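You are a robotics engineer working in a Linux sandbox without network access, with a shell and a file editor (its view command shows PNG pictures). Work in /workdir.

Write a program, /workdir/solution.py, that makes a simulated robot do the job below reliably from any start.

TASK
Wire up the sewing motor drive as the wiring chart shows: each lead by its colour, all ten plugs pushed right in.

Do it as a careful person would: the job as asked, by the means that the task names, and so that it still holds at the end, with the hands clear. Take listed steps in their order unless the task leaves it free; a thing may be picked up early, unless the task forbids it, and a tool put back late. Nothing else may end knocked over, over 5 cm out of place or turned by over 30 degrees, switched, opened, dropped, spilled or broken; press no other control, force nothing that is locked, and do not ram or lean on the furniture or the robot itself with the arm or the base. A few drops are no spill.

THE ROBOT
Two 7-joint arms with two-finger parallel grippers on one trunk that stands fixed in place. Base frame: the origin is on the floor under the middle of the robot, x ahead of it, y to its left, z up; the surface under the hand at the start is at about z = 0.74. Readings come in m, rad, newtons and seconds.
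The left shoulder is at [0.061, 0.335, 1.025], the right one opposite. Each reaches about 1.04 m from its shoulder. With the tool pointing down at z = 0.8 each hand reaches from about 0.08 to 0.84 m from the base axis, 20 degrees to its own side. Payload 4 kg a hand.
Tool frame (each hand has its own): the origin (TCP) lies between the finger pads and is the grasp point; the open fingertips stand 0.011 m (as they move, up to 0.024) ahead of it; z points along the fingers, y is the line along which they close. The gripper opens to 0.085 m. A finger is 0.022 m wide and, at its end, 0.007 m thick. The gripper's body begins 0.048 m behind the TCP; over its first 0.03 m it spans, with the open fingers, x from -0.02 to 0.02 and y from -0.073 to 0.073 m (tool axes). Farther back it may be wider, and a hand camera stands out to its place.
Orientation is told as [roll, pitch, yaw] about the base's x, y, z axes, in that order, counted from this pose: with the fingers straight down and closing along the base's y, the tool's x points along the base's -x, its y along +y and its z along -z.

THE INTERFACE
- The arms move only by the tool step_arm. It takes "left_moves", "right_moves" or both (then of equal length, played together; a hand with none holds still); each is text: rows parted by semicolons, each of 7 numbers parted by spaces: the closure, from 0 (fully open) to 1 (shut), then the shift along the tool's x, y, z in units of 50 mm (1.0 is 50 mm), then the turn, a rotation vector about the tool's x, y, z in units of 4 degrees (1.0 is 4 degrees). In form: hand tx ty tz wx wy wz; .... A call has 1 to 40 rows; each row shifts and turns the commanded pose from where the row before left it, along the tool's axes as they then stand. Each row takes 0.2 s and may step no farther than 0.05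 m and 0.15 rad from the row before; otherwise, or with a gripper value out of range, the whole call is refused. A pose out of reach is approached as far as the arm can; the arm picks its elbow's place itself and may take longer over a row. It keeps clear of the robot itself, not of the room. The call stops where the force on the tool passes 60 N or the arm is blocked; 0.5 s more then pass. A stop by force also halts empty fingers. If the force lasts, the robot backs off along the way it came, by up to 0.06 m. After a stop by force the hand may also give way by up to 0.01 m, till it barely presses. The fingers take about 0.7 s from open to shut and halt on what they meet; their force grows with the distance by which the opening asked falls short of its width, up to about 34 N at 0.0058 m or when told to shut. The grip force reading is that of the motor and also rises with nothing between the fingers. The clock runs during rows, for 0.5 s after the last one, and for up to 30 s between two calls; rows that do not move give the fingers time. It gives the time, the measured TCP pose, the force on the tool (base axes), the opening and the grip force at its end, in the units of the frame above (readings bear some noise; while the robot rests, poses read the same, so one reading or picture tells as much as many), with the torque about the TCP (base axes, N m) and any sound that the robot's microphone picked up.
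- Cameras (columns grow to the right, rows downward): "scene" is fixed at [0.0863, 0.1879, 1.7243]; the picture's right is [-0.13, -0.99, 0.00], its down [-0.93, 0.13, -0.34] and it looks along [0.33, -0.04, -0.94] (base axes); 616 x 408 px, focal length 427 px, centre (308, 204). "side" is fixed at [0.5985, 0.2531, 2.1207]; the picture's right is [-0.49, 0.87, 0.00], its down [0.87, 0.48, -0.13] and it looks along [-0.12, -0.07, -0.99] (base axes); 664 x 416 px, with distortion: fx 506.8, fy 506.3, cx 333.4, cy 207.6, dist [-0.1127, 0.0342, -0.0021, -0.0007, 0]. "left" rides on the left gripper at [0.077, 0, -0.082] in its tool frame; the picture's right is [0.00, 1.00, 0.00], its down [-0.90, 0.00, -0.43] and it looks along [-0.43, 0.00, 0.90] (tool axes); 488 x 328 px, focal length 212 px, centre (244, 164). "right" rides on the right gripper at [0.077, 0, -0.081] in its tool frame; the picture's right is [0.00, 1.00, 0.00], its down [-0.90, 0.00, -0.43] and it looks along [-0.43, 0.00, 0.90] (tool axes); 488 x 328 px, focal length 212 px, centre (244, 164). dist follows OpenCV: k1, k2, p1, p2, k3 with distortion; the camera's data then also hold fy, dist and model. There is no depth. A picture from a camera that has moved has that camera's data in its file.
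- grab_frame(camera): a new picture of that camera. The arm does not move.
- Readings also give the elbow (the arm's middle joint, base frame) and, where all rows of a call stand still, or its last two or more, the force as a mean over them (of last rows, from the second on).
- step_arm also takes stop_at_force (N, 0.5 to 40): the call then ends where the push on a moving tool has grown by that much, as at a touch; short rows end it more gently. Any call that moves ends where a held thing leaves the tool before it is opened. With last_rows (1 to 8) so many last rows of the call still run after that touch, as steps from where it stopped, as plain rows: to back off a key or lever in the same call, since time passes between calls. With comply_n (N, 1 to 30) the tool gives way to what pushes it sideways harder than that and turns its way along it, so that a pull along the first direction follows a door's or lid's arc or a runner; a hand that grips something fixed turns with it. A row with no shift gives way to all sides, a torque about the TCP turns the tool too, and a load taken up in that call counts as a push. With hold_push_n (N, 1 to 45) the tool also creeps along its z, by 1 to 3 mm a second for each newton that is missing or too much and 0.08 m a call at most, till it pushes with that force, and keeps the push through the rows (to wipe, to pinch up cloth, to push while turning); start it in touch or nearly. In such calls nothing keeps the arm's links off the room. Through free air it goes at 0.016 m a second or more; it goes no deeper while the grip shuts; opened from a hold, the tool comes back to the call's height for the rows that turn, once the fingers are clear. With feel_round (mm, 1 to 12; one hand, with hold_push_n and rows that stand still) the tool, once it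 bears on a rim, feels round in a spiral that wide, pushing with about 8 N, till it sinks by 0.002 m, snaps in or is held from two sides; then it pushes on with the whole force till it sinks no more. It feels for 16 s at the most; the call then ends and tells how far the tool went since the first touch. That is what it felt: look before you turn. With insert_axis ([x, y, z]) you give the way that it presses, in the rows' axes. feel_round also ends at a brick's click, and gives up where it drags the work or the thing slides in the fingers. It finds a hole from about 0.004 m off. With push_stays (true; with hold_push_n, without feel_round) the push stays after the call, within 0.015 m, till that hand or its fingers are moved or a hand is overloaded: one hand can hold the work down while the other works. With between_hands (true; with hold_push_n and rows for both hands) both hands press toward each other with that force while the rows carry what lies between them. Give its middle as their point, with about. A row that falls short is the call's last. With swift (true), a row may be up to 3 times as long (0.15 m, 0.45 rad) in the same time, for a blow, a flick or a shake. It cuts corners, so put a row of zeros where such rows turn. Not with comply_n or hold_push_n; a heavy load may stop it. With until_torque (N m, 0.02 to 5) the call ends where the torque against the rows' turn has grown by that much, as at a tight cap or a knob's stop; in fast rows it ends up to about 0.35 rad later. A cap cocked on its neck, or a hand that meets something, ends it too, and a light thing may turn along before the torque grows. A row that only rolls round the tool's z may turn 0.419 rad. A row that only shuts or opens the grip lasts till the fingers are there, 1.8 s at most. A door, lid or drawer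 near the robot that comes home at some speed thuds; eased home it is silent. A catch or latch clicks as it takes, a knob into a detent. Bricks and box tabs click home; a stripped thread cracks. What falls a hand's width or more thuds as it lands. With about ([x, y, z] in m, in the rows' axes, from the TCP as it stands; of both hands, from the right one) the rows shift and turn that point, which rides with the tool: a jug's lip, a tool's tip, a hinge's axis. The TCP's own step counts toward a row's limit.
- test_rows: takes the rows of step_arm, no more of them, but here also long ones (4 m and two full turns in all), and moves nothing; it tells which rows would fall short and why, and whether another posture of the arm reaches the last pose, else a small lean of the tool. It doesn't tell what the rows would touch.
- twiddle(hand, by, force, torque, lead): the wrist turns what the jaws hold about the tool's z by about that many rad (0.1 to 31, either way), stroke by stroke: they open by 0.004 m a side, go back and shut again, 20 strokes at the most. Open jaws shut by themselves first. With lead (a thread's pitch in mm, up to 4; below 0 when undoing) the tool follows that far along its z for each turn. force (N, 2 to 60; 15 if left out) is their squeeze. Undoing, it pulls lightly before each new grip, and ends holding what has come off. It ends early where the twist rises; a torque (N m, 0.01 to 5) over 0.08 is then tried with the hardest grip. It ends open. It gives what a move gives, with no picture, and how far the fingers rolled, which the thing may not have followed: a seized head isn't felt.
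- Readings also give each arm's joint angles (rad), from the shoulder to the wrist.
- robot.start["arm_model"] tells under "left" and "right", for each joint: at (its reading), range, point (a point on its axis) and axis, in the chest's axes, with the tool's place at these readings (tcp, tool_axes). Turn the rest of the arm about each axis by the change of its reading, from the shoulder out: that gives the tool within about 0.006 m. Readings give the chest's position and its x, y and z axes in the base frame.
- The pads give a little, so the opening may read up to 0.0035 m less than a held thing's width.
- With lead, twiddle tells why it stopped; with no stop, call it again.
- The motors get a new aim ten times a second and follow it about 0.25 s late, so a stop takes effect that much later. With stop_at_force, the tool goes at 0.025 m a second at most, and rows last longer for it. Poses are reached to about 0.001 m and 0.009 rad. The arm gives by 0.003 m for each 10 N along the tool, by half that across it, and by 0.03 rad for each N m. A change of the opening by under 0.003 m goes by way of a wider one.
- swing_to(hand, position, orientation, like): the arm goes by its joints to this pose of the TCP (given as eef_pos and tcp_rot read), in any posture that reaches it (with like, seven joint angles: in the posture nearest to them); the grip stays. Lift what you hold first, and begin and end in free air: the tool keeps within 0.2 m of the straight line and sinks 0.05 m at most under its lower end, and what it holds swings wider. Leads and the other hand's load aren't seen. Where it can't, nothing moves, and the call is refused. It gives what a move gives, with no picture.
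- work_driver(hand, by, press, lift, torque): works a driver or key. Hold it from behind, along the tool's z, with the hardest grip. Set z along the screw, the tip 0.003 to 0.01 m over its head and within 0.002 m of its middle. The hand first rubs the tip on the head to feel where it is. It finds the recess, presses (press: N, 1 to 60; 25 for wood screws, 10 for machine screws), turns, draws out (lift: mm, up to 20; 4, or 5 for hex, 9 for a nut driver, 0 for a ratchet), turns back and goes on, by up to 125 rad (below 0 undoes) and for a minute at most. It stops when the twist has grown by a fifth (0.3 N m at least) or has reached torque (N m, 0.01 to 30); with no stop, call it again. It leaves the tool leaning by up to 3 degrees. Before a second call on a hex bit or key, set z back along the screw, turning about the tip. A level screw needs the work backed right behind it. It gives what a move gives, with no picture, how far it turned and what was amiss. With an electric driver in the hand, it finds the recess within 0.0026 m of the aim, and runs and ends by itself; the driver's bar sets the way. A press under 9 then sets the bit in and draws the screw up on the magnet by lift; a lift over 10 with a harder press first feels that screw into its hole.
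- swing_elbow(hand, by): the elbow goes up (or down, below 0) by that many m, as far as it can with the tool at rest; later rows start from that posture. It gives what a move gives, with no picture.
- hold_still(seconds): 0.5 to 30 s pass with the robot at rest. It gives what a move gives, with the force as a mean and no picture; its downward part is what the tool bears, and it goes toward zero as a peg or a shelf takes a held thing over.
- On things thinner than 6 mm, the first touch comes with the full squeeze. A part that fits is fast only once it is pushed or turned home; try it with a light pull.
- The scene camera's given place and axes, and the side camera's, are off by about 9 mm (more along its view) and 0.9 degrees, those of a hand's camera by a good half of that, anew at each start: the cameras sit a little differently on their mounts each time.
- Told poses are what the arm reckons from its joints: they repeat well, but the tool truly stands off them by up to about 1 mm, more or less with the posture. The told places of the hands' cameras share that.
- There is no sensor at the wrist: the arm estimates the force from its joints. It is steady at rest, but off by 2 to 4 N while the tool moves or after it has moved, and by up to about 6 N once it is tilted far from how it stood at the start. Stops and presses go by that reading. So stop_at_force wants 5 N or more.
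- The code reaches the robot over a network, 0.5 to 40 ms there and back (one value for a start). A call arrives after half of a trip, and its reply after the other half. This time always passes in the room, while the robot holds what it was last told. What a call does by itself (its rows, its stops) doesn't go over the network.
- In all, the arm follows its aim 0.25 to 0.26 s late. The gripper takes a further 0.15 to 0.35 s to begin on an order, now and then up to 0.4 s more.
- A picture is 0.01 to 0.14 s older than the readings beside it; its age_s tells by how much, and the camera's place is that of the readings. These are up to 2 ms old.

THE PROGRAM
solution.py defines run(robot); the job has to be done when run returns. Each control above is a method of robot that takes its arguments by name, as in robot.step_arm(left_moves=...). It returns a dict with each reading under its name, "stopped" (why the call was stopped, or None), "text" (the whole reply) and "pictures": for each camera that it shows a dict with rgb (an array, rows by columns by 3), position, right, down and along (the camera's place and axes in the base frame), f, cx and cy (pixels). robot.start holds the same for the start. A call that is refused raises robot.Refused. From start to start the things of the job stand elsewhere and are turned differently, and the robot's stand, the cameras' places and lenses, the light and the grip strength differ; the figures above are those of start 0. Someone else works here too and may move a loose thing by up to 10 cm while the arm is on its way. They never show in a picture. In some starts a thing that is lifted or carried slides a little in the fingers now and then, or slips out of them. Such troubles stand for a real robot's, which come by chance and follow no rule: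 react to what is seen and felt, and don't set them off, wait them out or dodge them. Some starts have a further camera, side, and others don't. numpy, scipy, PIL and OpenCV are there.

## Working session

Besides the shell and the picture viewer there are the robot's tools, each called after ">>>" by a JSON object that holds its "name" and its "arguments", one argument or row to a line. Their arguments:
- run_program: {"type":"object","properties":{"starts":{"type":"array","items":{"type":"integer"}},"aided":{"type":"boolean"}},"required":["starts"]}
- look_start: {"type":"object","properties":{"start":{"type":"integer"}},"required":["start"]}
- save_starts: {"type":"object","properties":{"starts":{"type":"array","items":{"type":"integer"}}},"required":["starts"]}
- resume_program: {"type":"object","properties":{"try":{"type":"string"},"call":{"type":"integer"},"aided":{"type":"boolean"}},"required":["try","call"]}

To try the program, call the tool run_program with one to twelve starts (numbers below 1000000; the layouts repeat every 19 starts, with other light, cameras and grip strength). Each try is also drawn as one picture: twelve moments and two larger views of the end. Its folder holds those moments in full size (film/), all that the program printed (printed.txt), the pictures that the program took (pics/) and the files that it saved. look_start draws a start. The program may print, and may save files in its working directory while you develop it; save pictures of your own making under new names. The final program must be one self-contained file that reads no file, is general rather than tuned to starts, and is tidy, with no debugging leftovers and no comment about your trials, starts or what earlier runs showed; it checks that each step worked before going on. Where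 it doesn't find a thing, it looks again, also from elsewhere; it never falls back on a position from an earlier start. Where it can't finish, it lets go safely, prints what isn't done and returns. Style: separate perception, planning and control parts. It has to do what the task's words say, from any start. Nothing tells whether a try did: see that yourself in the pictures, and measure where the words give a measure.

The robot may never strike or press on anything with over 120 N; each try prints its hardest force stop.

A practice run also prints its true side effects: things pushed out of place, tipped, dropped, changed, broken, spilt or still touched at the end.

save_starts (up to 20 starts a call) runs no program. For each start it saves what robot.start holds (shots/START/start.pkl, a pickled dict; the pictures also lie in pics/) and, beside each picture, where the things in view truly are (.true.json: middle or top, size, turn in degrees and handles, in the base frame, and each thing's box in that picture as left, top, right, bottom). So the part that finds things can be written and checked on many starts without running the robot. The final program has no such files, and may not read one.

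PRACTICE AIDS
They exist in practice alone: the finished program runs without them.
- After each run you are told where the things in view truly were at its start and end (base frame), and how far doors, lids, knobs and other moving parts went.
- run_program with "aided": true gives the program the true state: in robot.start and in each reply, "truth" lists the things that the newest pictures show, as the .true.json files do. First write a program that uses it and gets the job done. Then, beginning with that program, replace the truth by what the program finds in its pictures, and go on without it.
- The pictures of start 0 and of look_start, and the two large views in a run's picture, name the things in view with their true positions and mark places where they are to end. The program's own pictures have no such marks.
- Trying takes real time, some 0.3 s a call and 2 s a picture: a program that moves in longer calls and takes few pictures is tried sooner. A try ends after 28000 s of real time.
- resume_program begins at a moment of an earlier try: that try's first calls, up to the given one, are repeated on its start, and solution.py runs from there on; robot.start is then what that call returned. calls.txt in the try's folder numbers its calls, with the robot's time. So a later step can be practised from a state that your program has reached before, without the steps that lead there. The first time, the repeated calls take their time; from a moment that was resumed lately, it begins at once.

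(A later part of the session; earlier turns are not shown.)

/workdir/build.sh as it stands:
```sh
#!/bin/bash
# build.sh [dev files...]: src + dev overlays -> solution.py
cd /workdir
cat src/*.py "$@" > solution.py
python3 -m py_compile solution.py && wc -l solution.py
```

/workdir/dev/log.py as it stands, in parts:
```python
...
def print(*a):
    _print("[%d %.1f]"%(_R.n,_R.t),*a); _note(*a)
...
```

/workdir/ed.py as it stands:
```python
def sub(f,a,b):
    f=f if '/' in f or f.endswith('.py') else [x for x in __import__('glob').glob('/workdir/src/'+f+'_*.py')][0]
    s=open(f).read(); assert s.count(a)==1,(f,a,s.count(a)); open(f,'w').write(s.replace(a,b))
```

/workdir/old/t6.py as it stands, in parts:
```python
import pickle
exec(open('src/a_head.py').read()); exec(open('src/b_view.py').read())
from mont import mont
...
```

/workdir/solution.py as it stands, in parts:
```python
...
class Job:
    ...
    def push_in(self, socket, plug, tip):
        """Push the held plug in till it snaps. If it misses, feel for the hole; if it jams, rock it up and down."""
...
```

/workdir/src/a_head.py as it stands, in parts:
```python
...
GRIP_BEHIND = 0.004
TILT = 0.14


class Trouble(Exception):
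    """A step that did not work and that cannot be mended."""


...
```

```bash
cd /workdir && cat src/m_arm.py src/n_job.py src/z_run.py
```

```text
# ------------------------------------------------------------------ control: one arm

class Arm:
    """One arm with its hand and camera. place and axes are the measured pose of the tool."""

    def __init__(self, robot, side):
        self.robot, self.side = robot, side
        self.chain = Chain(robot.start, side)
        self.opening = OPEN_WIDTH
        self.mount = np.zeros(6)
        self.snapped = False
        self.note(robot.start)

    def note(self, reply):
        """Take in the readings. False if the arm was stopped or fell short."""
        self.text = reply.get("text") or ""
        self.place = np.array(reply[f"{self.side}_eef_pos"])
        self.axes = Rotation.from_euler("xyz", reply[f"{self.side}_tcp_rot"]).as_matrix() @ FINGERS_DOWN
        self.width = reply[f"{self.side}_gripper_width"]
        self.angles = reply[f"{self.side}_joint angles"]
        self.snapped |= "snap" in self.text
        return reply.get("stopped") is None and "out of reach" not in self.text

    def rows(self, poses, step):
        """Rows that lead in straight lines through the poses. The hand turns by way of the heading ahead."""
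        way = [(self.place, self.axes)]
        for place, axes in poses:
            first, last = yaw_of(-way[-1][1][:, 0]), yaw_of(-axes[:, 0])
            if abs(last - first) > 2.8:
                way.append(((way[-1][0] + place) / 2, attitude((first + last) / 2)))
            way.append((place, axes))
        rows = []
        for (start, start_axes), (place, axes) in zip(way, way[1:]):
            twist = turn_vector(start_axes.T @ axes)
            count = int(max(1, np.ceil(np.linalg.norm(place - start) / step), np.ceil(np.linalg.norm(twist) / 0.148)))
            for index in range(count):
                shift = (start_axes @ turn(twist * index / count)).T @ (place - start) / count
                rows.append(np.r_[shift / 0.05, np.degrees(twist / count) / 4])
        return rows

    def play(self, rows, **options):
        closure = 1 - self.opening / OPEN_WIDTH
        text = "; ".join(" ".join(f"{value:.5f}" for value in (closure, *row)) for row in rows)
        return self.note(self.robot.step_arm(**{f"{self.side}_moves": text}, **options))

    def move(self, *poses, opening=None, step=0.045, **options):
        """Go through the poses. False if the arm was stopped or fell short."""
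        if opening is not None:
            self.opening = opening
        rows = self.rows(poses, step)
        return all(self.play(rows[first:first + 40], **options) for first in range(0, len(rows), 40))

    def shift(self, by, **options):
        return self.move((self.place + by, self.axes), **options)

    def grip(self, opening):
        self.opening = opening
        self.play([np.zeros(6)] * 2)

    def swing(self, place, axes):
        """Go to a pose by the joints, into the working posture. False if the arm can't."""
        angles, orientation = self.chain.posture(place, axes), Rotation.from_matrix(axes @ FINGERS_DOWN).as_euler("xyz")
        try:
            return angles is not None and self.note(self.robot.swing_to(
                hand=self.side, position=place.tolist(), orientation=orientation.tolist(), like=angles.tolist()))
        except self.robot.Refused:
            return False

    def look(self):
        picture = self.robot.grab_frame(camera=self.side)["pictures"][self.side]
        return View(picture, self.place, self.axes, self.mount)

    def look_from(self, place, axes):
        """A picture with the hand open; it is true to the measured pose, even if the arm fell short."""
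        self.move((place, axes), opening=OPEN_WIDTH)
        return self.look()


# ------------------------------------------------------------------ control: the survey

def find_edge(arm):
    """The board's front edge and the colour of the table."""
    for place in ((0.48, 0.1, 1.02), (0.43, -0.03, 1.05), (0.54, 0.2, 1.05), (0.37, 0.2, 1.08)):
        arm.swing(np.array(place), attitude(0.0))
        view = arm.look()
        white = table_colour(view)
        edge = find_board(view, white)
        if edge:
            return edge, white
    raise Trouble("the board was not found")


def find_colours(arm, edge):
    """The sockets' colours, from the left, as the chart behind the board shows them."""
    for aside, out, z, tilt in ((0.03, 0.0, 0.99, 0.87), (0.08, -0.02, 0.98, 0.95), (-0.02, 0.0, 1.01, 0.8),
                                (0.12, 0.03, 0.97, 1.0), (0.05, 0.05, 1.03, 0.85)):
        colours = read_chart(arm.look_from(edge.at(edge.middle + aside, out, z), attitude(edge.yaw, tilt)))
        if colours:
            return colours
    raise Trouble("the chart could not be read")


def measure_sockets(arm, edge, count):
    """The plane of the fronts and the sockets' places. This also tells the arm where its camera sits."""
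    face, views = replace(edge, point=edge.at(0.0, -0.003)), []
    for aside, out, z in ((0.0, 0.03, 0.85), (0.03, 0.035, 0.84), (-0.02, 0.04, 0.86)):
        stops = np.linspace(edge.right + 0.09, edge.left - 0.07, 6) + aside
        if views and abs(edge.along_of(arm.place) - stops[-1]) < 0.2:
            stops = stops[::-1]
        views += [arm.look_from(edge.at(along, out, z), attitude(edge.yaw, 0.43)) for along in stops]
        pads, mount = find_pads(views)
        for view in views:
            view.mount = mount
        sightings = find_sockets(views, face, count)
        if sightings:
            mount, fitted_face, places, misfit = adjust(sightings, face, pads, mount)
            trace("survey", None, misfit, len(sightings))
            if misfit < 1.5:
                arm.mount = mount
                return fitted_face, places
    raise Trouble("the sockets were not found")


# ------------------------------------------------------------------ control: the job

class Job:
    """The left hand surveys the bench and then wires it, plug by plug."""

    def __init__(self, robot):
        self.arm, self.idle_arm = Arm(robot, "left"), Arm(robot, "right")
        self.face = self.white = None
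        self.sockets, self.failed = [], []
        self.round, self.spent = 0, Counter()

    def survey(self):
        arm = self.arm
        self.idle_arm.move((np.array([0.3, -0.52, 1.05]), attitude(0.0)))
        edge, self.white = find_edge(arm)
        colours = find_colours(arm, edge)
        self.face, places = measure_sockets(arm, edge, len(colours))
        self.sockets = [Socket(index + 1, place + 0.0007 * UP, colour)
                        for index, (place, colour) in enumerate(zip(places, colours))]
        arm.move((self.face.at(self.face.along_of(arm.place), 0.1, 0.93), attitude(self.face.yaw)))

    def go_aloft(self, along, out=0.125):
        """Bring the open hand high over the table, in the working posture."""
        arm, face, axes = self.arm, self.face, attitude(self.face.yaw)
        if not arm.move((face.at(along, out, 0.985), axes), opening=OPEN_WIDTH) or arm.angles[5] > 0:
            trace("posture", None, arm.angles)
            arm.move((at_height(arm.place, 1.03), arm.axes))
            arm.swing(face.at(face.middle, 0.12, 1.05), axes)
            arm.move((face.at(along, out, 0.985), axes))

    def overview(self):
        """A map of the table; the viewpoints differ a little from round to round."""
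        face, table = self.face, Map(self.face, self.white)
        middle = face.middle + 0.025 * np.sin(2 * self.round)
        for along in sorted((middle + 0.17, middle - 0.12), key=lambda each: abs(each - face.along_of(self.arm.place))):
            self.go_aloft(along, 0.125 + 0.008 * np.cos(2 * self.round))
            table.add(self.arm.look())
        return table

    def planner(self, table):
        return Planner(table, self.sockets, self.arm.chain, self.failed)

    def look_closely(self, table, plug):
        """The plug as a near picture shows it, or None if it is not there. The hand is turned as it will grip."""
        face, planner = self.face, self.planner(table)
        grip = planner.wiring_grip(plug) or next(planner.shifting_grips(plug), None)
        point, yaw = (grip.point, grip.yaw) if grip else (plug.centre, face.yaw)
        spot = (plug.centre + point) / 2 + (0.03 + 0.015 * np.sin(2 * self.round)) * heading(yaw)
        place = face.at(min(face.along_of(spot), face.left + 0.05), max(face.out_of(spot), 0.06), 0.88)
        while not self.arm.chain.reaches(place, attitude(yaw)) and face.out_of(place) < 0.2:
            place = place - 0.01 * face.inward
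        table.add(self.arm.look_from(place, attitude(yaw)))
        return next((each for each in table.plugs(plug.colour) if np.linalg.norm(each.centre - plug.centre) < 0.025), None)

    def descend(self, grip):
        """Bring the fingers down around the lead. False if they don't get far enough to hold it."""
        arm, place, axes = self.arm, grip.place, grip.axes
        above = place - 0.025 * axes[:, 2]
        if not (arm.move((at_height(above, arm.place[2]), axes), (above + 0.02 * UP, axes), opening=grip.opening)
                and arm.move((above, axes), step=0.01)):
            return False
        arm.move((place, axes), step=0.004, stop_at_force=12)
        return grip.hold[2] + np.linalg.norm(arm.place - place) < FINGERTIP + 0.0005

    def take(self, grip, slack):
        """Close the fingers on the lead. If they don't hold it as planned, they let go and come up again."""
        arm = self.arm
        if self.descend(grip):
            arm.grip(0.0)
            if 0.5 * grip.radius < arm.width < 2 * grip.radius + slack:
                return True
        trace("missed", None, f"{arm.width * 1000:.1f} mm wide, {np.linalg.norm(arm.place - grip.place) * 1000:.1f} mm off.")
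        self.failed.append(grip)
        self.let_go(grip.opening)
        return False

    def let_go(self, opening):
        arm = self.arm
        arm.grip(opening)
        above = arm.place - 0.03 * arm.axes[:, 2]
        arm.move((above, arm.axes), (at_height(above, max(above[2], 0.88)), arm.axes), step=0.025)

    def lay_down(self, grip):
        arm, place, axes = self.arm, grip.place, grip.axes
        arm.move((at_height(place, arm.place[2]), axes), (place + 0.015 * UP, axes), step=0.025)
        arm.move((place, axes), step=0.004, stop_at_force=10)
        trace("down", None, arm.width, (arm.place - place).round(4))
        self.let_go(grip.opening)

    def shift_plug(self, grip, resting):
        """Lay the plug where the fingers can take it well."""
        if self.take(grip, 0.0055):
            above = self.arm.place - 0.02 * self.arm.axes[:, 2]
            self.arm.move((above, grip.axes), (above + 0.03 * UP, grip.axes), step=0.015)
            self.lay_down(resting)

    def retrieve(self, table, socket):
        """Bring a plug that is out of sight, or that hangs over the table's edge, onto the table by its cable."""
        arm, move = self.arm, self.planner(table).retrieval(socket)
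        if move:
            table.add(arm.look_from(at_height(move[0].point, 0.9), attitude(move[0].yaw)))
            move = self.planner(table).retrieval(socket)
        trace("shift", None, *(move or (None, None)))
        if move and self.take(move[0], 0.003):
            grip, resting = move
            arm.move((arm.place + 0.04 * UP, grip.axes), (resting.place + 0.12 * UP, resting.axes), step=0.012)
            self.lay_down(resting)

    def roll_out(self, touch):
        """Press the shut fingertips lightly on the plug and roll it away from the board."""
        arm, place, axes = self.arm, touch.place, touch.axes
        self.failed.append(touch)
        if arm.move((at_height(place, arm.place[2]), axes), (place + 0.012 * UP, axes), opening=0.0, step=0.02):
            arm.move((place - 0.004 * UP, axes), step=0.002, stop_at_force=6)
            trace("touched", None, (arm.place - place).round(4))
            start = arm.place - 0.002 * UP
            arm.move((start, axes), (start - 0.04 * self.face.inward - 0.02 * touch.tilt * UP, axes), step=0.003)
        self.let_go(0.0)

    def socket_axes(self, socket, tilt):
        return self.arm.chain.leaning(socket.place - FINGERTIP * (self.face.inward - UP), self.face.yaw, tilt)

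    def push(self, way):
        self.arm.shift(way * self.face.inward, step=0.002, stop_at_force=17)

    def push_in(self, socket, plug, tip):
        """Push the held plug in till it snaps. If it misses, feel for the hole; if it jams, rock it up and down."""
        arm, inward, start = self.arm, self.face.inward, (self.arm.place, self.arm.axes)
        depth = lambda: -self.face.out_of(arm.place + arm.axes @ tip) - PIN_LENGTHS[plug.colour]
        arm.snapped = False
        self.push(0.05)
        trace("pushed", plug, depth(), arm.snapped)
        if not arm.snapped:
            arm.move(start, step=0.004)
            arm.play([np.zeros(6)] * 3, hold_push_n=20, feel_round=6, insert_axis=(inward @ arm.axes).tolist())
            trace("felt", plug, depth(), arm.snapped)
        for pitch in (0.1, 0.1, 0.1, 0.1, -0.5):
            if not arm.snapped:
                swivel = turn(-pitch * self.face.along)
                arm.move((socket.place + swivel @ (arm.place - socket.place), swivel @ arm.axes))
                self.push(0.03)
                trace("again", plug, depth(), arm.snapped)
        return arm.snapped

    def hoist(self, socket):
        """Lift the whole lead clear of the others, and trail its far end down to the right of the socket.

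        It then lies on top, so that its second plug can't hook a finished lead on the way to its socket.
        """
        arm, face = self.arm, self.face
        last = max(face.along_of(socket.place), face.right + 0.28)
        first = max(last - 0.31, face.right + 0.03)
        alongs = [np.clip(face.along_of(arm.place), -0.1, 0.15), *(first + (last - first) * np.array([0, 0.1, 0.5, 0.93, 1]))]
        way = zip(alongs, (0.13, 0.15, 0.155, 0.18, 0.17, 0.1), (0.43, 0.41, 0.375, 0.3, 0.21, 0.11),
                  (0.8, 0.8, 0.8, 0.9, 0.7, 0.3), (0.02, 0.011, 0.006, 0.012, 0.015, 0.015))
        for along, out, height, yaw, step in way:
            place = face.at(along, out, TABLE_Z + height)
            if arm.width > BODY_RADIUS:
                arm.move((place, arm.chain.leaning(place, face.yaw + yaw, TILT, 0.65)), step=step)
                trace("hoisted", None, socket)

    def wire(self, step, grip):
        """Take the plug and push it into its socket. If that fails, put it back."""
        arm, face, plug, socket = self.arm, self.face, step.plug, step.socket
        if not self.take(grip, 0.0015):
            return
        tip = plug.centre + (BODY_LENGTH / 2 + PIN_LENGTHS[plug.colour]) * heading(plug.yaw)
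        tip, axes = (tip - arm.place) @ arm.axes * [1, 0, 1], self.socket_axes(socket, grip.tilt)

        def before(out, up=0.0):
            return socket.place - out * face.inward + up * UP - axes @ tip, axes

        above = arm.place - 0.02 * arm.axes[:, 2]
        onward = above + 0.1 * (socket.place - above)
        onward = face.at(face.along_of(onward), max(face.out_of(onward), 0.09), 0.845)
        lifted = (arm.move((above, grip.axes), step=0.01)
                  and arm.move((at_height(above, 0.825), grip.axes), (onward, grip.axes), step=0.025))
        if lifted and step.hoist:
            self.hoist(socket)
        arrived = (lifted and arm.width > BODY_RADIUS
                   and arm.move(before(0.06, 0.035), before(0.015, 0.03), before(0.008), step=0.025)
                   and arm.move(before(0.004), step=0.004))
        trace("before", plug, tip, grip, arm.look())
        if arm.width < BODY_RADIUS:
            print("The plug slipped out of the fingers.")
            self.let_go(0.025)
        elif arrived and self.push_in(socket, plug, tip):
            socket.filled, self.spent[plug.colour] = True, 0
            self.let_go(0.025)
        else:
            arm.shift(-0.03 * face.inward, step=0.01)
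            arm.move((at_height(arm.place, 0.845), arm.axes), (onward, grip.axes), step=0.025)
            self.failed.append(grip)
            self.lay_down(replace(grip, gap=0.003))

    def attend(self, table, step):
        """Look at the plug from near by, then wire it, or bring it to where that can be done."""
        plug = self.look_closely(table, step.plug)
        planner = self.planner(table)
        grip = plug and planner.wiring_grip(plug)
        trace("close", plug, grip, table)
        if grip and grip.cost < 0.6 + 0.4 * self.spent[plug.colour]:
            self.wire(replace(step, plug=plug), grip)
            return
        move, touch = (planner.shift(plug), planner.roll(plug)) if plug else (None, None)
        if touch and (not move or touch.cost < move[0].cost):
            trace("drag", plug, touch)
            self.roll_out(touch)
        elif move:
            trace("shift", plug, *move)
            self.shift_plug(*move)
        else:
            trace("lost", None)
            self.failed.append(Grip(step.plug.centre, BODY_RADIUS, 0.025, step.plug.yaw))

    def wire_loose_plugs(self):
        while self.round < ROUNDS and not all(socket.filled for socket in self.sockets):
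            self.round += 1
            table = self.overview()
            step = self.planner(table).next_step(self.spent)
            trace("overview", step.plug, step.socket, step.hoist)
            self.spent[step.socket.colour] += 1
            if step.plug:
                self.attend(table, step)
            else:
                self.retrieve(table, step.socket)

    def press_home(self, socket):
        """Feel for the plug in its socket and push it once more: work on the other leads may have loosened it."""
        arm, axes = self.arm, self.socket_axes(socket, TILT)
        place = socket.place - (BODY_LENGTH / 2 + GRIP_BEHIND + 0.001) * self.face.inward - axes @ [0.0, 0.0, 0.019]
        above = place - 0.035 * axes[:, 2] - 0.005 * self.face.inward
        arm.move((at_height(above, 0.86), axes), (above, axes), opening=0.025)
        arm.move((place, axes), step=0.005, stop_at_force=10)
        arm.grip(0.0)
        start = arm.place
        socket.filled = arm.width > BODY_RADIUS
        if socket.filled:
            self.push(0.03)
        trace("pressed", None, socket.number, arm.width, ((start - place) * 1000).round(1), ((arm.place - start) * 1000).round(1), "snap" in arm.text)
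        self.let_go(0.025)

    def work(self):
        self.survey()
        while True:
            self.wire_loose_plugs()
            self.go_aloft(self.face.middle)
            seated = [socket for socket in self.sockets if socket.filled]
            for socket in seated:
                self.press_home(socket)
            if all(socket.filled for socket in seated):
                break

    def withdraw(self):
        """Open the hand and take it clear of the work."""
        arm = self.arm
        arm.grip(max(arm.opening, 0.025))
        arm.move((at_height(arm.place, max(arm.place[2], 0.98)), arm.axes))


def run(robot):
    job = Job(robot)
    try:
        job.work()
    except (Trouble, robot.Refused) as trouble:
        print(f"Not done: {trouble}.")
    job.withdraw()
    for socket in job.sockets:
        if not socket.filled:
            print(f"Not done: socket {socket.number} from the left lacks its {COLOURS[socket.colour]} plug.")
```

```bash
cd /workdir && cat src/b_view.py src/c_board.py src/d_fingers.py src/e_sockets.py src/f_chart.py
```

```text
# ------------------------------------------------------------------ perception: cameras

class View:
    """A picture taken with the tool at place and axes. mount: the camera's shift and turn on the hand."""

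    def __init__(self, picture, place, axes, mount):
        self.rgb = np.asarray(picture["rgb"], np.float32)
        self.focal = np.array([picture["f"], picture.get("fy", picture["f"])])
        self.centre = np.array([picture["cx"], picture["cy"]]) - 0.5
        self.place, self.axes, self.mount = place, axes, mount

    def pose(self, mount=None):
        """Place and axes of the camera."""
        mount = self.mount if mount is None else mount
        return self.place + self.axes @ (CAMERA_IN_TOOL + mount[:3]), self.axes @ CAMERA_AXES @ turn(mount[3:])

    def project(self, points, mount=None):
        place, axes = self.pose(mount)
        local = (points - place) @ axes
        return local[..., :2] / np.maximum(local[..., 2:], 1e-3) * self.focal + self.centre

    def project_own(self, points, mount=None):
        """Pixels of points that are given in the tool frame."""
        return self.project(self.place + points @ self.axes.T, mount)

    def on_plane(self, pixels, point, normal):
        place, axes = self.pose()
        flat = (np.asarray(pixels, float) - self.centre) / self.focal
        rays = np.concatenate([flat, np.ones_like(flat[..., :1])], -1) @ axes.T
        return place + rays * (((point - place) @ normal) / (rays @ normal))[..., None]

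    def sample(self, image, points, outside=0.0):
        """The values of an image of this view at a grid of points."""
        return lookup(image, self.project(points), outside)


def lookup(image, pixels, outside=0.0):
    pixels = np.clip(pixels, -1e4, 1e4).astype(np.float32)
    return cv2.remap(image, pixels[..., 0], pixels[..., 1], cv2.INTER_LINEAR,
                     borderMode=cv2.BORDER_CONSTANT, borderValue=(outside,) * 4)


def grid(origin, down, across, rows, columns):
    """Points origin + row * down + column * across."""
    return origin + np.multiply.outer(rows, down)[:, None] + np.multiply.outer(columns, across)[None]


def blur(image, sigma):
    return cv2.GaussianBlur(image, (0, 0), sigma)


def disc(radius):
    return cv2.getStructuringElement(cv2.MORPH_ELLIPSE, (2 * int(radius) + 1,) * 2)


# ------------------------------------------------------------------ perception: the board

@dataclass
class Edge:
    """A level line across the robot's front: through point, its normal at the heading yaw."""
    point: np.ndarray
    yaw: float
    left: float = 0.0
    right: float = 0.0

    @property
    def inward(self):
        return heading(self.yaw)

    @property
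    def middle(self):
        return (self.left + self.right) / 2

    @property
    def along(self):
        return heading(self.yaw + np.pi / 2)

    def at(self, along, out=0.0, z=TABLE_Z):
        return at_height(self.point + along * self.along - out * self.inward, z)

    def out_of(self, points):
        return (self.point - points) @ self.inward

    def along_of(self, points):
        return (points - self.point) @ self.along

    def on_board(self, points):
        along = self.along_of(points)
        return (self.out_of(points) < BOARD_LIP) & (along > self.right - 0.01) & (along < self.left + 0.01)


def table_colour(view):
    """The colour of the bare table, from the part of it below the camera."""
    place, _ = view.pose()
    span = np.arange(-1.0, 1.0, 0.02) * (place[2] - TABLE_Z)
    points = grid(at_height(place, TABLE_Z), [1, 0, 0], [0, 1, 0], 0.35 * span + 0.03, span)
    values = view.sample(view.rgb, points, -1e4).reshape(-1, 3)
    values = values[values.min(1) > 0]
    values = values[values.sum(1) >= np.percentile(values.sum(1), 50)]
    return np.median(values, 0).astype(np.float32)


def find_board(view, white):
    """The wooden board's front edge with its two ends, or None."""
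    step = 0.002
    outs, alongs = np.arange(-0.30, 0.20, step), np.arange(-0.65, 0.65, step)
    image = woodiness(view.rgb / white)
    best, best_score = None, 0.0
    for yaw in np.radians(np.arange(-15, 15.1, 0.5)):
        edge = Edge(np.array([0.55, 0.05, TABLE_Z + 0.008]), yaw)
        points = grid(edge.point, -edge.inward, edge.along, outs, alongs)
        wood = view.sample(image, points)
        ridge = np.clip(wood[:-7] - wood[7:], 0, 0.15)
        for row in np.argsort(-ridge.sum(1))[:3]:
            run = longest_run(ndimage.uniform_filter1d(ridge[row], 3) > 0.05)
            if 0.45 < len(run) * step < 0.75 and ridge[row, run].sum() > best_score:
                best_score = ridge[row, run].sum()
                best = Edge(edge.at(0.0, outs[row] + 0.004), yaw, alongs[run[-1]], alongs[run[0]])
    return best


def longest_run(found):
    runs, _ = ndimage.label(ndimage.binary_closing(found, np.ones(7)))
    return np.flatnonzero(found & (runs == np.argmax(np.bincount(runs, found))))


def woodiness(flat):
    hue, saturation, value = cv2.split(cv2.cvtColor(blur(flat, 0.7), cv2.COLOR_RGB2HSV))
    return (saturation * (np.abs(hue - 33) < 15) * (value > 0.2)).astype(np.float32)


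# ------------------------------------------------------------------ perception: the camera's place on the hand

def pad_outline():
    """Points on the outline of the open finger pads (tool frame), and points just outside of them."""
    half, tip, root = 0.011, 0.0090, -0.0248
    edges = [((half, 0.0450, tip), (half, 0.0480, tip), (0, 0, 1), 6),
             ((0.008, 0.0414, tip), (-0.004, 0.0414, tip), (0, -1, 0), 6),
             ((-half, 0.0430, 0.004), (-half, 0.0430, -0.021), (0, -1, 0), 8),
             ((-half, 0.0440, root), (-half, 0.0455, root), (0, 0, -1), 2),
             ((half, 0.0495, 0.007), (half, 0.0495, 0.002), (0, 1, 0), 4)]
    points = np.vstack([np.linspace(first, last, count) for first, last, _, count in edges])
    along = np.vstack([np.tile(np.subtract(last, first), (count, 1)) for first, last, _, count in edges])
    outward = np.vstack([np.tile(out, (count, 1)) for _, _, out, count in edges])
    return [np.vstack([part, part * [1, -1, 1]]) for part in (points, along, outward * 0.001)]


def find_pads(views):
    """The pads' outline in pictures of the open hand: tool points, their pixels and the outline's normals."""
    view = views[0]
    grey = blur(np.mean([each.rgb.mean(2) for each in views], 0), 0.7)
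    points, along, outward = pad_outline()
    pixels = view.project_own(points)
    normals = (view.project_own(points + 0.01 * along) - pixels) @ [[0, 1], [-1, 0]]
    normals *= np.sign(np.sum(normals * (view.project_own(points + outward) - pixels), 1, keepdims=True))
    normals /= np.linalg.norm(normals, axis=1, keepdims=True)

    span = np.arange(-0.018, 0.0181, 0.0012)
    shifts = np.stack(np.meshgrid(span, span, span), -1).reshape(-1, 1, 3)
    tried = view.project_own(points - shifts, np.zeros(6))
    shade = np.log(grey + 10)
    contrast = lookup(shade, tried + 2 * normals) - lookup(shade, tried - 2 * normals)
    mount = np.r_[shifts[np.argmax(np.minimum(contrast, 0.9).sum(1)), 0], 0, 0, 0]

    for reach in (3.0, 2.0):
        steps = np.arange(-reach, reach + 0.01, 0.1)
        lines = view.project_own(points, mount)[:, None] + steps[:, None] * normals[:, None]
        slope = lookup(grey, lines + 0.7 * normals[:, None]) - lookup(grey, lines - 0.7 * normals[:, None])
        weight = np.maximum(slope - 0.6 * slope.max(1, keepdims=True), 1e-9)
        pads = points, (lines * weight[..., None]).sum(1) / weight.sum(1, keepdims=True), normals
        mount = least_squares(lambda tried_mount: mount_misfit(view, pads, tried_mount), mount,
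                              loss="soft_l1", x_scale=0.005).x
    return pads, mount


def mount_misfit(view, pads, mount):
    points, pixels, normals = pads
    off = np.sum((view.project_own(points, mount) - pixels) * normals, 1)
    return np.r_[off / 0.7, mount[:3] / 0.005, mount[3:] / 0.004]


# ------------------------------------------------------------------ perception: the sockets

def ring(inner, outer):
    """A filter that averages between two radii (pixels)."""
    span = np.arange(-np.ceil(outer) - 1, np.ceil(outer) + 2)
    radius = np.hypot(*np.meshgrid(span, span))
    weight = np.clip(radius - inner + 0.5, 0, 1) * np.clip(outer - radius + 0.5, 0, 1)
    return (weight / weight.sum()).astype(np.float32)


def peak_near(image, row, column):
    """The middle of the hill that a pixel lies on, to a fraction of a pixel."""
    span = np.arange(-4, 5)
    for _ in range(3):
        patch = cv2.getRectSubPix(image, (9, 9), (float(column), float(row)))
        weight = np.maximum(patch - 0.6 * patch.max(), 1e-9)
        row, column = row + weight.sum(1) @ span / weight.sum(), column + weight.sum(0) @ span / weight.sum()
    return row, column


def find_holes(view, face):
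    """Round holes in plain surroundings on the plane of the fronts: their places and how clear they are."""
    step = 0.0005
    corner = face.at(face.along_of(view.place) - 0.125, 0.0, TABLE_Z + 0.012)
    points = grid(corner, UP, face.along, np.arange(0, 0.06, step), np.arange(0, 0.25, step))
    shade = np.log(view.sample(view.rgb.mean(2), points) + 25)
    contrast = np.max([cv2.filter2D(shade, -1, ring(radius, radius + 2)) - cv2.filter2D(shade, -1, ring(-1, radius - 2))
                       for radius in (4.0, 6.0)], 0)
    angles = np.arange(0, 2 * np.pi, np.pi / 12)
    circle = np.array([np.cos(angles), np.sin(angles)]).T
    smooth, holes = blur(shade, 1.0), []
    for row, column in np.argwhere((contrast == ndimage.maximum_filter(contrast, 13)) & (contrast > 0.04)):
        exact = np.array(peak_near(contrast, row, column))
        around = lookup(smooth, exact[::-1] + np.multiply.outer(np.arange(4, 19), circle))
        around = around - around.mean(1, keepdims=True)
        uneven = (around - around @ circle @ circle.T * 2 / len(angles)).std()
        clarity = min(contrast[row, column], 0.3) / (uneven + 0.005)
        if clarity > 3:
            holes.append((corner + step * (exact[0] * UP + exact[1] * face.along), clarity))
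    return holes


def find_sockets(views, face, count):
    """Sightings (view, pixel, socket) of the row of sockets, numbered from the left, or None."""
    seen = [(view, point, clarity) for view in views for point, clarity in find_holes(view, face)
            if face.right < face.along_of(point) < face.left]
    if len(seen) < count:
        return None
    points, clarity = np.array([each[1] for each in seen]), np.array([each[2] for each in seen])
    along = face.along_of(points)
    lines = [np.abs(points[:, 2] - z - slope * (along - along.mean())) < 0.002
             for z in np.arange(TABLE_Z + 0.015, TABLE_Z + 0.07, 0.001) for slope in np.arange(-0.03, 0.031, 0.005)]
    row = np.flatnonzero(max(lines, key=lambda inside: (clarity[inside] ** 2).sum()))
    row = row[np.argsort(-along[row])]
    groups = np.split(row, np.flatnonzero(np.diff(along[row]) < -0.008) + 1)
    strength = np.array([clarity[group].sum() for group in groups] + [0.0])
    order = np.argsort(-strength)
    if len(groups) < count or strength[order[count]] > 0.7 * strength[order[count - 1]]:
        return None
    return [(seen[index][0], seen[index][0].project(points[index]), socket)
            for socket, group in enumerate(sorted(order[:count])) for index in groups[group]]


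def adjust(sightings, face, pads, mount):
    """Fit the camera's mount, the plane of the fronts and the sockets to all sightings and to the pads."""
    count = sightings[-1][2] + 1
    first = {socket: view.on_plane(pixel, face.point, face.inward) for view, pixel, socket in sightings}
    start = np.array([[face.along_of(first[socket]), first[socket][2]] for socket in range(count)])

    def unpack(values):
        plane = Edge(face.at(0.0, values[6]), face.yaw + values[7], face.left, face.right)
        return values[:6], plane, np.array([plane.at(along, 0.0, z) for along, z in values[8:].reshape(-1, 2)])

    def misfit(values):
        tried, _, sockets = unpack(values)
        off = np.array([view.project(sockets[socket], tried) - pixel for view, pixel, socket in sightings])
        return np.r_[off.ravel() / 0.5, np.diff(sockets[:, 2]) / 0.0005, mount_misfit(sightings[0][0], pads, tried)]

    fit = least_squares(misfit, np.r_[mount, 0.0, 0.0, start.ravel()], loss="soft_l1", x_scale=0.005)
    return (*unpack(fit.x), np.median(np.abs(fit.fun[:2 * len(sightings)])))


# ------------------------------------------------------------------ perception: colours and the chart

def ink_of(image, radius):
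    """How much of each primary is missing, compared with the light ground within radius (pixels)."""
    ground = blur(cv2.morphologyEx(blur(image, 1.0), cv2.MORPH_CLOSE, disc(radius)), radius / 3)
    return 1 - image / np.maximum(ground, 1.0)


def tint_of(ink):
    """Hue as the angle of a complex number, and the colour's strength as its size."""
    return -ink @ np.exp(2j * np.pi / 3 * np.arange(3)).astype(np.complex64)


def colour_of(ink, least=0.15):
    """The index into COLOURS that fits the ink best: black where its tint is less than least."""
    tint = tint_of(ink)
    nearest = np.argmax((tint[..., None] * np.exp(-1j * np.radians(HUES)).astype(np.complex64)).real, -1)
    return np.where(np.abs(tint) > least * ink.max(-1), nearest + 1, 0)


def read_chart(view):
    """The colour that belongs into each socket, from the left, or None.

    The chart marks the sockets with a row of dots, two of each colour.
    """
    upright = np.ascontiguousarray(view.rgb[::-1, ::-1])
    ink = blur(ink_of(upright, 5), 1.2)
    height, width = ink.shape[:2]
    wanted = sorted(2 * list(range(len(COLOURS))))
    votes = Counter()
    for slope in np.arange(-0.12, 0.121, 0.015):
        sheared = cv2.warpAffine(ink, np.array([[1, 0, 0], [slope, 1, -slope * width / 2]]), (width, height))
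        depth, colour = sheared.max(2), colour_of(sheared)
        dots = depth - ndimage.grey_opening(depth, (1, 11))
        dots *= dots == ndimage.maximum_filter1d(dots, 7, 1)
        for row in np.flatnonzero((dots > 0.15).sum(1) >= len(wanted)):
            *best, spare = np.argsort(-dots[row])[:len(wanted) + 1]
            order = colour[row, sorted(best)].tolist()
            if sorted(order) == wanted:
                votes[tuple(order)] += (dots[row, best[-1]] - dots[row, spare]) ** 2
    (order, most), (_, second) = (votes.most_common(2) + [(None, 0)] * 2)[:2]
    return list(order) if most > 0.05 and most > 3 * second else None
```

```bash
cd /workdir && cat src/g_leads.py src/k_arm.py dev/log.py dev/trace.py; cat sq.py
```

```text
# ------------------------------------------------------------------ perception: the leads on the table

@dataclass
class Plug:
    """A plug that lies on the table: the middle of its body and the heading of its pin."""
    colour: int
    centre: np.ndarray
    yaw: float
    score: float


def ramp(values, none, full):
    return np.clip((values - none) / (full - none), 0, 1)


def patch(along, across, step=0.0015):
    """Points that cover two stripes, mirrored about an axis, as (along, across) rows."""
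    one, other = (np.linspace(low, high, int((high - low) / step) + 2) for low, high in (along, across))
    return np.stack(np.meshgrid(one, np.r_[other, -other]), -1).reshape(-1, 2)


PLUG_PATTERN = [(patch((-0.0105, 0.0105), (0.0035, 0.0055), 0.001), 0.6),
                (patch((-0.0110, 0.0110), (0.0010, 0.0020)), 0.2),
                (patch((-0.0300, -0.014), (0.0005, 0.0015)), 0.2),
                (patch((-0.0120, 0.0120), (0.0085, 0.0105)), -0.4),
                (patch((-0.0260, -0.016), (0.0065, 0.0085)), -0.2),
                (patch((0.01400, 0.0190), (0.0040, 0.0065)), -0.25),
                (patch((0.02600, 0.0360), (0.0005, 0.0035)), -0.3)]


def lead_layers(flat, seen):
    """A layer for each colour, from 0 to 1, of a picture of the table in which bare table is white.

    The light on the table is estimated anew from what looks bare, so that soft shadows drop out.
    """
    light = cv2.dilate(blur(flat.min(2), 1.0), disc(13))
    ground = blur(cv2.erode(np.where(seen, light, 9).astype(np.float32), disc(13)).clip(0.05, 1.5), 2.0)[..., None]
    for _ in range(4):
        ink = (1 - flat / ground) * seen[..., None]
        depth = ink.max(2)
        solid = ramp(depth / np.maximum(cv2.dilate(blur(depth, 1.0), disc(5)), 0.4), 0.45, 0.75)
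        bare = np.dstack([flat, np.ones_like(depth)]) * (seen & (cv2.dilate(solid, disc(2)) < 0.7))[..., None]
        sums = blur(bare, 3.0) + 0.03 * blur(bare, 8.0) + 1e-5
        ground = np.maximum(sums[..., :3] / sums[..., 3:], 0.05)
    mean = blur(ink * solid[..., None], 1.3) / (blur(solid, 1.3)[..., None] + 1e-4)
    pure = mean / np.clip(mean.max(2, keepdims=True) / 0.75, 0.3, 1.0)
    tint = tint_of(pure) / np.maximum(1 - pure.min(2), 0.3)
    layers = [ramp(np.abs(tint), 0.6 * least, 1.3 * least)
              * ramp(np.abs(np.angle(tint * np.exp(-1j * np.radians(hue)))), 0.55, 0.35)
              for hue, least in zip(HUES, LEAST_TINTS)]
    black = (1 - np.max(layers, 0)) * ramp(ink.min(2), 0.2, 0.4) * ramp(np.abs(tint), 0.4, 0.25)
    return np.array([cv2.morphologyEx(layer * solid, cv2.MORPH_CLOSE, disc(3)) for layer in (black, *layers)])


class Map:
    """The table in front of the board, in cells of a millimetre, each as the nearest view shows it.

    leads holds a layer for each colour, maybe the same with the places where it could be hidden;
    bulky marks large things.
    """
    CELL = 0.001

    def __init__(self, face, white):
        self.face, self.white = face, white
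        self.corner = face.at(face.right - 0.13, 0.0, LYING_Z)
        self.points = grid(self.corner, -face.inward, face.along,
                           np.arange(0, TABLE_DEPTH, self.CELL), np.arange(0, face.left - face.right + 0.25, self.CELL))
        self.distance = np.full(self.points.shape[:2], np.inf)
        self.leads = np.zeros((len(COLOURS), *self.distance.shape), np.float32)
        self.bulky = np.zeros(self.distance.shape, bool)
        self.seen, self.maybe, self.found = None, None, {}

    def add(self, view):
        open_part = np.ones(view.rgb.shape[:2], np.float32)
        open_part[int(view.project_own(np.array([0.011, 0.0, 0.011]))[1]) - 4:] = 0
        open_part[:, :2] = open_part[:, -2:] = open_part[:2] = 0
        seen = (view.sample(open_part, self.points) > 0.99) & ~self.face.on_board(self.points)
        flat = view.sample(view.rgb / self.white, self.points) * seen[..., None]
        tinted = np.abs(tint_of(flat)) > 0.25 * np.maximum(flat.max(2), 0.1)
        bulky = cv2.dilate(cv2.morphologyEx(tinted.astype(np.uint8), cv2.MORPH_OPEN, disc(14)), disc(4)) > 0
        distance = np.where(seen, np.linalg.norm(self.points - view.pose()[0], axis=2), np.inf)
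        nearer = distance < self.distance
        self.leads[:, nearer] = lead_layers(flat, seen & ~bulky)[:, nearer]
        self.bulky[nearer], self.distance[nearer] = bulky[nearer], distance[nearer]
        self.seen, self.found = np.isfinite(self.distance), {}
        self.maybe = np.maximum(self.leads, 0.4 * np.maximum(self.leads.max(0), ~self.seen))

    def cells(self, points):
        return (points - self.corner) @ np.array([self.face.along, -self.face.inward]).T / self.CELL

    def under(self, layer, pattern, centres, yaws, outside=0.0):
        """A layer's values under a pattern of (along, across) rows, a row of values for each pose."""
        yaws = np.atleast_1d(yaws)[:, None] - self.face.yaw
        along, across = pattern.T / self.CELL
        offsets = np.stack([along * np.sin(yaws) + across * np.cos(yaws),
                            across * np.sin(yaws) - along * np.cos(yaws)], -1)
        return lookup(layer, self.cells(np.atleast_2d(centres))[:, None] + offsets, outside)

    def plugs(self, colour):
        """What looks like a plug of that colour, the likeliest first."""
        if colour not in self.found:
            thick = blur(self.leads[colour], 4.0)
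            spots = self.points[(thick == ndimage.maximum_filter(thick, 17)) & (thick > 0.5)]
            fits = [self.fit_plug(colour, spot, side) for spot in spots for side in np.arange(4) * np.pi / 2]
            self.found[colour] = plugs = []
            for plug in sorted(fits, key=lambda each: -each.score):
                if plug.score > 0.5 and all(np.linalg.norm(plug.centre - other.centre) > 0.015 for other in plugs):
                    plugs.append(plug)
        return self.found[colour]

    def fit_plug(self, colour, centre, yaw):
        """The plug that fits best near a place and a heading. One with no cable behind it counts for less."""
        own = self.leads[colour]
        for shift, twists in ((0.0025, np.arange(-40, 41, 10)), (0.001, np.arange(-6, 7, 3)), (0.0004, np.arange(-2, 3))):
            ahead, aside, turned = (each.ravel() for each in np.meshgrid(np.arange(-2, 3), np.arange(-2, 3), twists))
            centres, yaws = centre + shift * np.c_[ahead, aside, 0 * ahead], yaw + np.radians(turned)
            scores = sum(weight * self.under(self.maybe[colour] if weight > 0 else own, pattern, centres, yaws).mean(1)
                         for pattern, weight in PLUG_PATTERN)
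            centre, yaw = centres[scores.argmax()], yaws[scores.argmax()]
        plug = Plug(colour, centre, wrap(yaw), scores.max())
        if plug.score > 0.5:
            plug.score -= 0.03 * (10 - len(self.cable(plug, 0.05)[0]))
        return plug

    def reaches_edge(self, colour):
        """Whether the lead runs out of the map at the table's front edge."""
        return (self.leads[colour][self.face.out_of(self.points) > TABLE_DEPTH - 0.02] > 0.7).sum() > 20

    def overlaps(self):
        """For each two colours, the length of the stretch on which their leads cross or touch.

        Leads that are wound round each other have a long one.
        """
        near = []
        for layer in self.leads:
            pieces, _ = ndimage.label(blur(layer, 1.0) > 0.5)
            large = np.bincount(pieces.ravel())[pieces] > 100
            near.append(cv2.dilate((large & (pieces > 0)).astype(np.uint8), disc(3)) > 0)
        lengths = np.zeros((len(COLOURS), len(COLOURS)))
        for one, other in combinations(range(len(COLOURS)), 2):
            points = self.points[near[one] & near[other]]
            lengths[one, other] = np.linalg.norm(np.ptp(points, axis=0)) if len(points) else 0.0
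        return lengths + lengths.T

    def strands(self, colour):
        """Points on the cable of that colour, wherever it lies in the open, and its heading at each."""
        own, yaws = blur(self.leads[colour], 1.0), np.radians(np.arange(0, 180, 6))
        middle = blur(own, 1.5)
        points = self.points[(middle > 0.5) & (middle == ndimage.maximum_filter(middle, 5))]
        strands = []
        for point in points:
            scores = (self.under(own, patch((-0.015, 0.015), (0.0, 0.0005)), point, yaws).mean(1)
                      - self.under(own, patch((-0.015, 0.015), (0.005, 0.008)), point, yaws).mean(1))
            if scores.max() > 0.6:
                strands.append((point, yaws[scores.argmax()]))
        return strands

    def cable(self, plug, length):
        """Points along the plug's cable, 5 mm apart, and the heading toward the plug at each."""
        probe = np.c_[-np.arange(0.002, 0.02, 0.002), np.zeros(9)]
        own = blur(self.maybe[plug.colour] * self.seen, 1.0)
        bends = np.radians(np.arange(-24, 25, 3))
        points, yaws = [plug.centre - (BODY_LENGTH / 2 + BOOT_LENGTH) * heading(plug.yaw)], [plug.yaw]
        while len(points) < length / 0.005:
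            scores = self.under(own, probe, points[-1], yaws[-1] + bends).mean(1) - 0.3 * bends ** 2
            if scores.max() < 0.25:
                break
            yaws.append(yaws[-1] + bends[scores.argmax()])
            points.append(points[-1] - 0.005 * heading(yaws[-1]))
        return np.array(points), ndimage.uniform_filter1d(np.array(yaws), 3)


# ------------------------------------------------------------------ planning: the arm's postures

class Chain:
    """Kinematics of one arm."""

    def __init__(self, start, side):
        model = start["arm_model"][side]
        chest, origin = np.array(start["chest axes"]).T, np.array(start["chest position"])
        self.at = np.array(model["at"])
        self.limits = np.array(model["range"])
        self.points = np.array(model["point"]) @ chest.T + origin
        self.axes = np.array(model["axis"]) @ chest.T
        self.tcp = chest @ np.array(model["tcp"]) + origin
        self.tool = chest @ np.array(model["tool_axes"]).T
        self.shoulder = self.points[1]
        self.wrist_in_tool = self.tool.T @ (self.points[5] - self.tcp)

    def reach(self, place, axes):
        """From the shoulder to the wrist."""
        return place + axes @ self.wrist_in_tool - self.shoulder

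    def reaches(self, place, axes):
        """Whether the tool gets there from the working posture, with some stretch and some roll to spare."""
        reach = self.reach(place, axes)
        return 0.22 < np.linalg.norm(reach) < 0.69 and abs(wrap(yaw_of(-axes[:, 0]) - yaw_of(reach))) < 2.45

    def leaning(self, place, yaw, tilt, stretch=0.69):
        """Tool axes at a place that lean toward the shoulder as far as the reach asks for."""
        choices = [attitude(yaw, tilt, -lean) for lean in np.radians(np.arange(0, 61, 3))]
        return min(choices, key=lambda axes: max(np.linalg.norm(self.reach(place, axes)), stretch))

    def forward(self, angles):
        whole, shift = np.eye(3), np.zeros(3)
        points, axes = [], []
        for point, axis, step in zip(self.points, self.axes, turn(self.axes * (angles - self.at)[:, None])):
            points.append(whole @ point + shift)
            axes.append(whole @ axis)
            shift = shift + whole @ (point - step @ point)
            whole = whole @ step
        return whole @ self.tcp + shift, whole @ self.tool, np.array(points), np.array(axes)

    def posture(self, place, axes):
        """Joint angles with the elbow up and a little to the right, and the wrist bent back, or None.

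        In this posture the hand turns far both ways, and the left elbow stays off the wall.
        """
        reach = self.reach(place, axes)
        left = np.cross(UP, reach) / np.linalg.norm(reach[:2])
        offset = -np.interp(np.linalg.norm(reach), [0.55, 0.73], [0.13, 0.03])
        angles = np.array([yaw_of(reach) * self.axes[0, 2], 0.6, 0, 1.8, 0, 0.7, 0])
        for _ in range(80):
            tcp, tool, points, joints = self.forward(angles)
            error = np.r_[place - tcp, 0.3 * turn_vector(axes @ tool.T),
                          offset - left @ (points[3] - self.shoulder)]
            if np.abs(error).max() < 3e-4:
                break
            swivel = np.cross(joints, points[3] - points) @ left * (np.arange(7) < 3)
            slopes = np.vstack([np.cross(joints, tcp - points).T, 0.3 * joints.T, swivel])
            change = np.linalg.solve(slopes.T @ slopes + 1e-4 * np.eye(7), slopes.T @ error)
            angles += change * min(1.0, 0.4 / np.abs(change).max())
        else:
            return None
        if wrap(angles[1]) < 0:
            angles = angles * [1, -1, 1, 1, 1, 1, 1] + np.pi * np.array([1, 0, 1, 0, 0, 0, 0])
        if wrap(angles[5]) > 0:
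            angles = angles * [1, 1, 1, 1, 1, -1, 1] + np.pi * np.array([0, 0, 0, 0, 1, 0, 1])
        return wrap(angles)


import pickle as _pickle, time as _time, traceback as _tb
class _Log:
    def __init__(self, robot):
        self._r=robot; self.start=robot.start; self.Refused=robot.Refused; self.log=[]; self.n=0; self.truth={}; self.t=0
    def __getattr__(self,name):
        f=getattr(self._r,name)
        def call(**k):
            r=f(**k); self.n+=1
            self.t=r.get('time_s',self.t)
            e={a:b for a,b in r.items() if a!='pictures'}
            e['pictures']={c:{a:b for a,b in p.items() if a!='rgb'} for c,p in r.get('pictures',{}).items()}
            self.log.append((self.n,name,k,e))
            if 'truth' in r: self.truth=r['truth']
            return r
        return call
    def save(self):
        _pickle.dump(self.log,open('log.pkl','wb'))
_print=print
def print(*a):
    _print("[%d %.1f]"%(_R.n,_R.t),*a); _note(*a)
def logged(job):
    def run(robot):
        global _R
        np.set_printoptions(precision=4,suppress=True,linewidth=200)
        _R=_Log(robot)
        try: job(_R)
        except Exception: _print(_tb.format_exc()[-400:])
        finally: _R.save()
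    return run

ROUNDS=24
_TR=[]
def _true_plug(colour,near):
    T=[t for t in _R.truth if t['name']==COLOURS[colour]+' plug'] if _R.truth else []
    return min(T,key=lambda t:np.linalg.norm(t['centre']-near)) if T else None
def _mm(v): return np.round(np.asarray(v)*1000,1)
def _g(g): return g and 'r%.1f o%.0f yaw%.0f t%.0f l%.0f gap%.1f cost%.2f out%.3f al%.3f'%(g.radius*1e3,g.opening*1e3,np.degrees(wrap(g.yaw)),np.degrees(g.tilt),np.degrees(g.lean),g.gap*1e3,g.cost,_J.face.out_of(g.point),_J.face.along_of(g.point))
def _note(*a):
    _TR.append('[%d %.1f] '%(_R.n,_R.t)+' '.join(str(x) for x in a))
def trace(what,plug,*a):
    arm=_J.arm; c=COLOURS[plug.colour] if plug else ''
    if what=='overview': _note(what,COLOURS[a[0].colour],(a[0].number,np.array([_J.face.along_of(plug.centre),_J.face.out_of(plug.centre)]).round(3),round(np.degrees(plug.yaw)),round(float(plug.score),2),'H' if a[1] else '') if plug else (a[0].number,'unseen'))
    elif what=='close':
        if not plug: return
        t=_true_plug(plug.colour,plug.centre)
        e=t and plug.centre-t['centre']
        _note(' ',what,'score %.2f'%plug.score,t and _mm([e@heading(plug.yaw),e@heading(plug.yaw+np.pi/2),e[2]]),_g(a[0]))
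    elif what=='shift': _note(' ',what,_g(a[0]),'->',_g(a[1]))
    elif what in('gripped','before'):
        t=_true_plug(plug.colour,arm.place)
        _note(' ',what,'w%.1f'%(arm.width*1e3),'gap%.1f'%(a[1].gap*1e3),'tip',_mm(a[0]),t and ('true',_mm((t['centre']-arm.place)@arm.axes),t['tilt']))
    elif what=='hoisted':
        if 'out of reach' in arm.text or 'stopped' in arm.text: _note('  hoisted','SHORT',arm.place.round(3))
    elif what=='drag': _note(' ',what,_g(a[0]))
    elif what in('pushed','felt','again'):
        _note(' ',what,'depth-pin',_mm(a[0]),'F',_R.log[-1][3]['left_ft_force'],a[1])
    elif what=='seated':
        t=_true_plug(plug.colour,a[0].place)
        _note(' ',what,t and (_mm(t['centre']-a[0].place),t['tilt']))
    else: _note(' ',what,c,*a)
def _job(robot):
    global _J
    _J=Job(robot)
    try: _J.work(); _J.withdraw(); _J.overview()
    finally:
        _pickle.dump(dict(mount=_J.arm.mount,face=_J.face and _J.face.__dict__,white=_J.white,sockets=[s.__dict__ for s in _J.sockets]),open('cal.pkl','wb'))
        open('trace.txt','w').write('\n'.join(_TR)+'\n')
        print('filled',sum(s.filled for s in _J.sockets))
run=logged(_job)
# only the rounds that were not plain successes, and the tails' places
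import sys,re,glob,numpy as np
from sh import rounds
tails=[]
for a in sys.argv[1:]:
  for run in sorted(glob.glob('runs/'+a)):
    run=run[5:]; R=rounds(run); print(run,len(R),'rounds'); last=''
    for l in R:
        q=re.match(r'\d+ (\w+) (\d+) \[(\S+) (\S+)\]',l)
        if q and 'SNAP' in last and last.split()[1]==q[1]: tails.append(float(q[4]))
        if not re.search(r'\|pushed \S+ SNAP$',l) or re.search('SHORT|posture',l): print('  ',re.sub(r'\| ?\S* ?\[[^\]]*\] \d+ ','',l))
        last=l
print('tails out',np.sort(np.round(np.array(tails)*1000).astype(int)))
```

```bash
cd /workdir && cat > mkfinal.py <<'E'
import glob,re,py_compile
s=''.join(open(f).read() for f in sorted(glob.glob('src/*.py')))
s=''.join(l for l in s.splitlines(True) if not re.match(r'\s*(trace\(|depth = lambda)',l))
s=s.replace('def push_in(self, socket, plug, tip)','def push_in(self, socket)').replace('self.push_in(socket, plug, tip)','self.push_in(socket)')
assert 'trace' not in s
open('solution.py','w').write(s); py_compile.compile('solution.py'); print(len(s.splitlines()),'lines')
E
python3 - <<'E'
import sys; sys.path.insert(0,'/workdir')
from ed import sub
sub('src/a_head.py','''TILT = 0.14

''','''TILT = 0.14

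# A round is one look over the table and one attempt at a plug.
ROUNDS = 60

''')
E
./build.sh dev/log.py dev/trace.py; python3 -m pyflakes solution.py 2>&1 | head; grep -n "ROUNDS" solution.py
```

```text
1369 solution.py
python3.13: No module named pyflakes
41:ROUNDS = 60
1245:        while self.round < ROUNDS and not all(socket.filled for socket in self.sockets):
1331:ROUNDS=24
```

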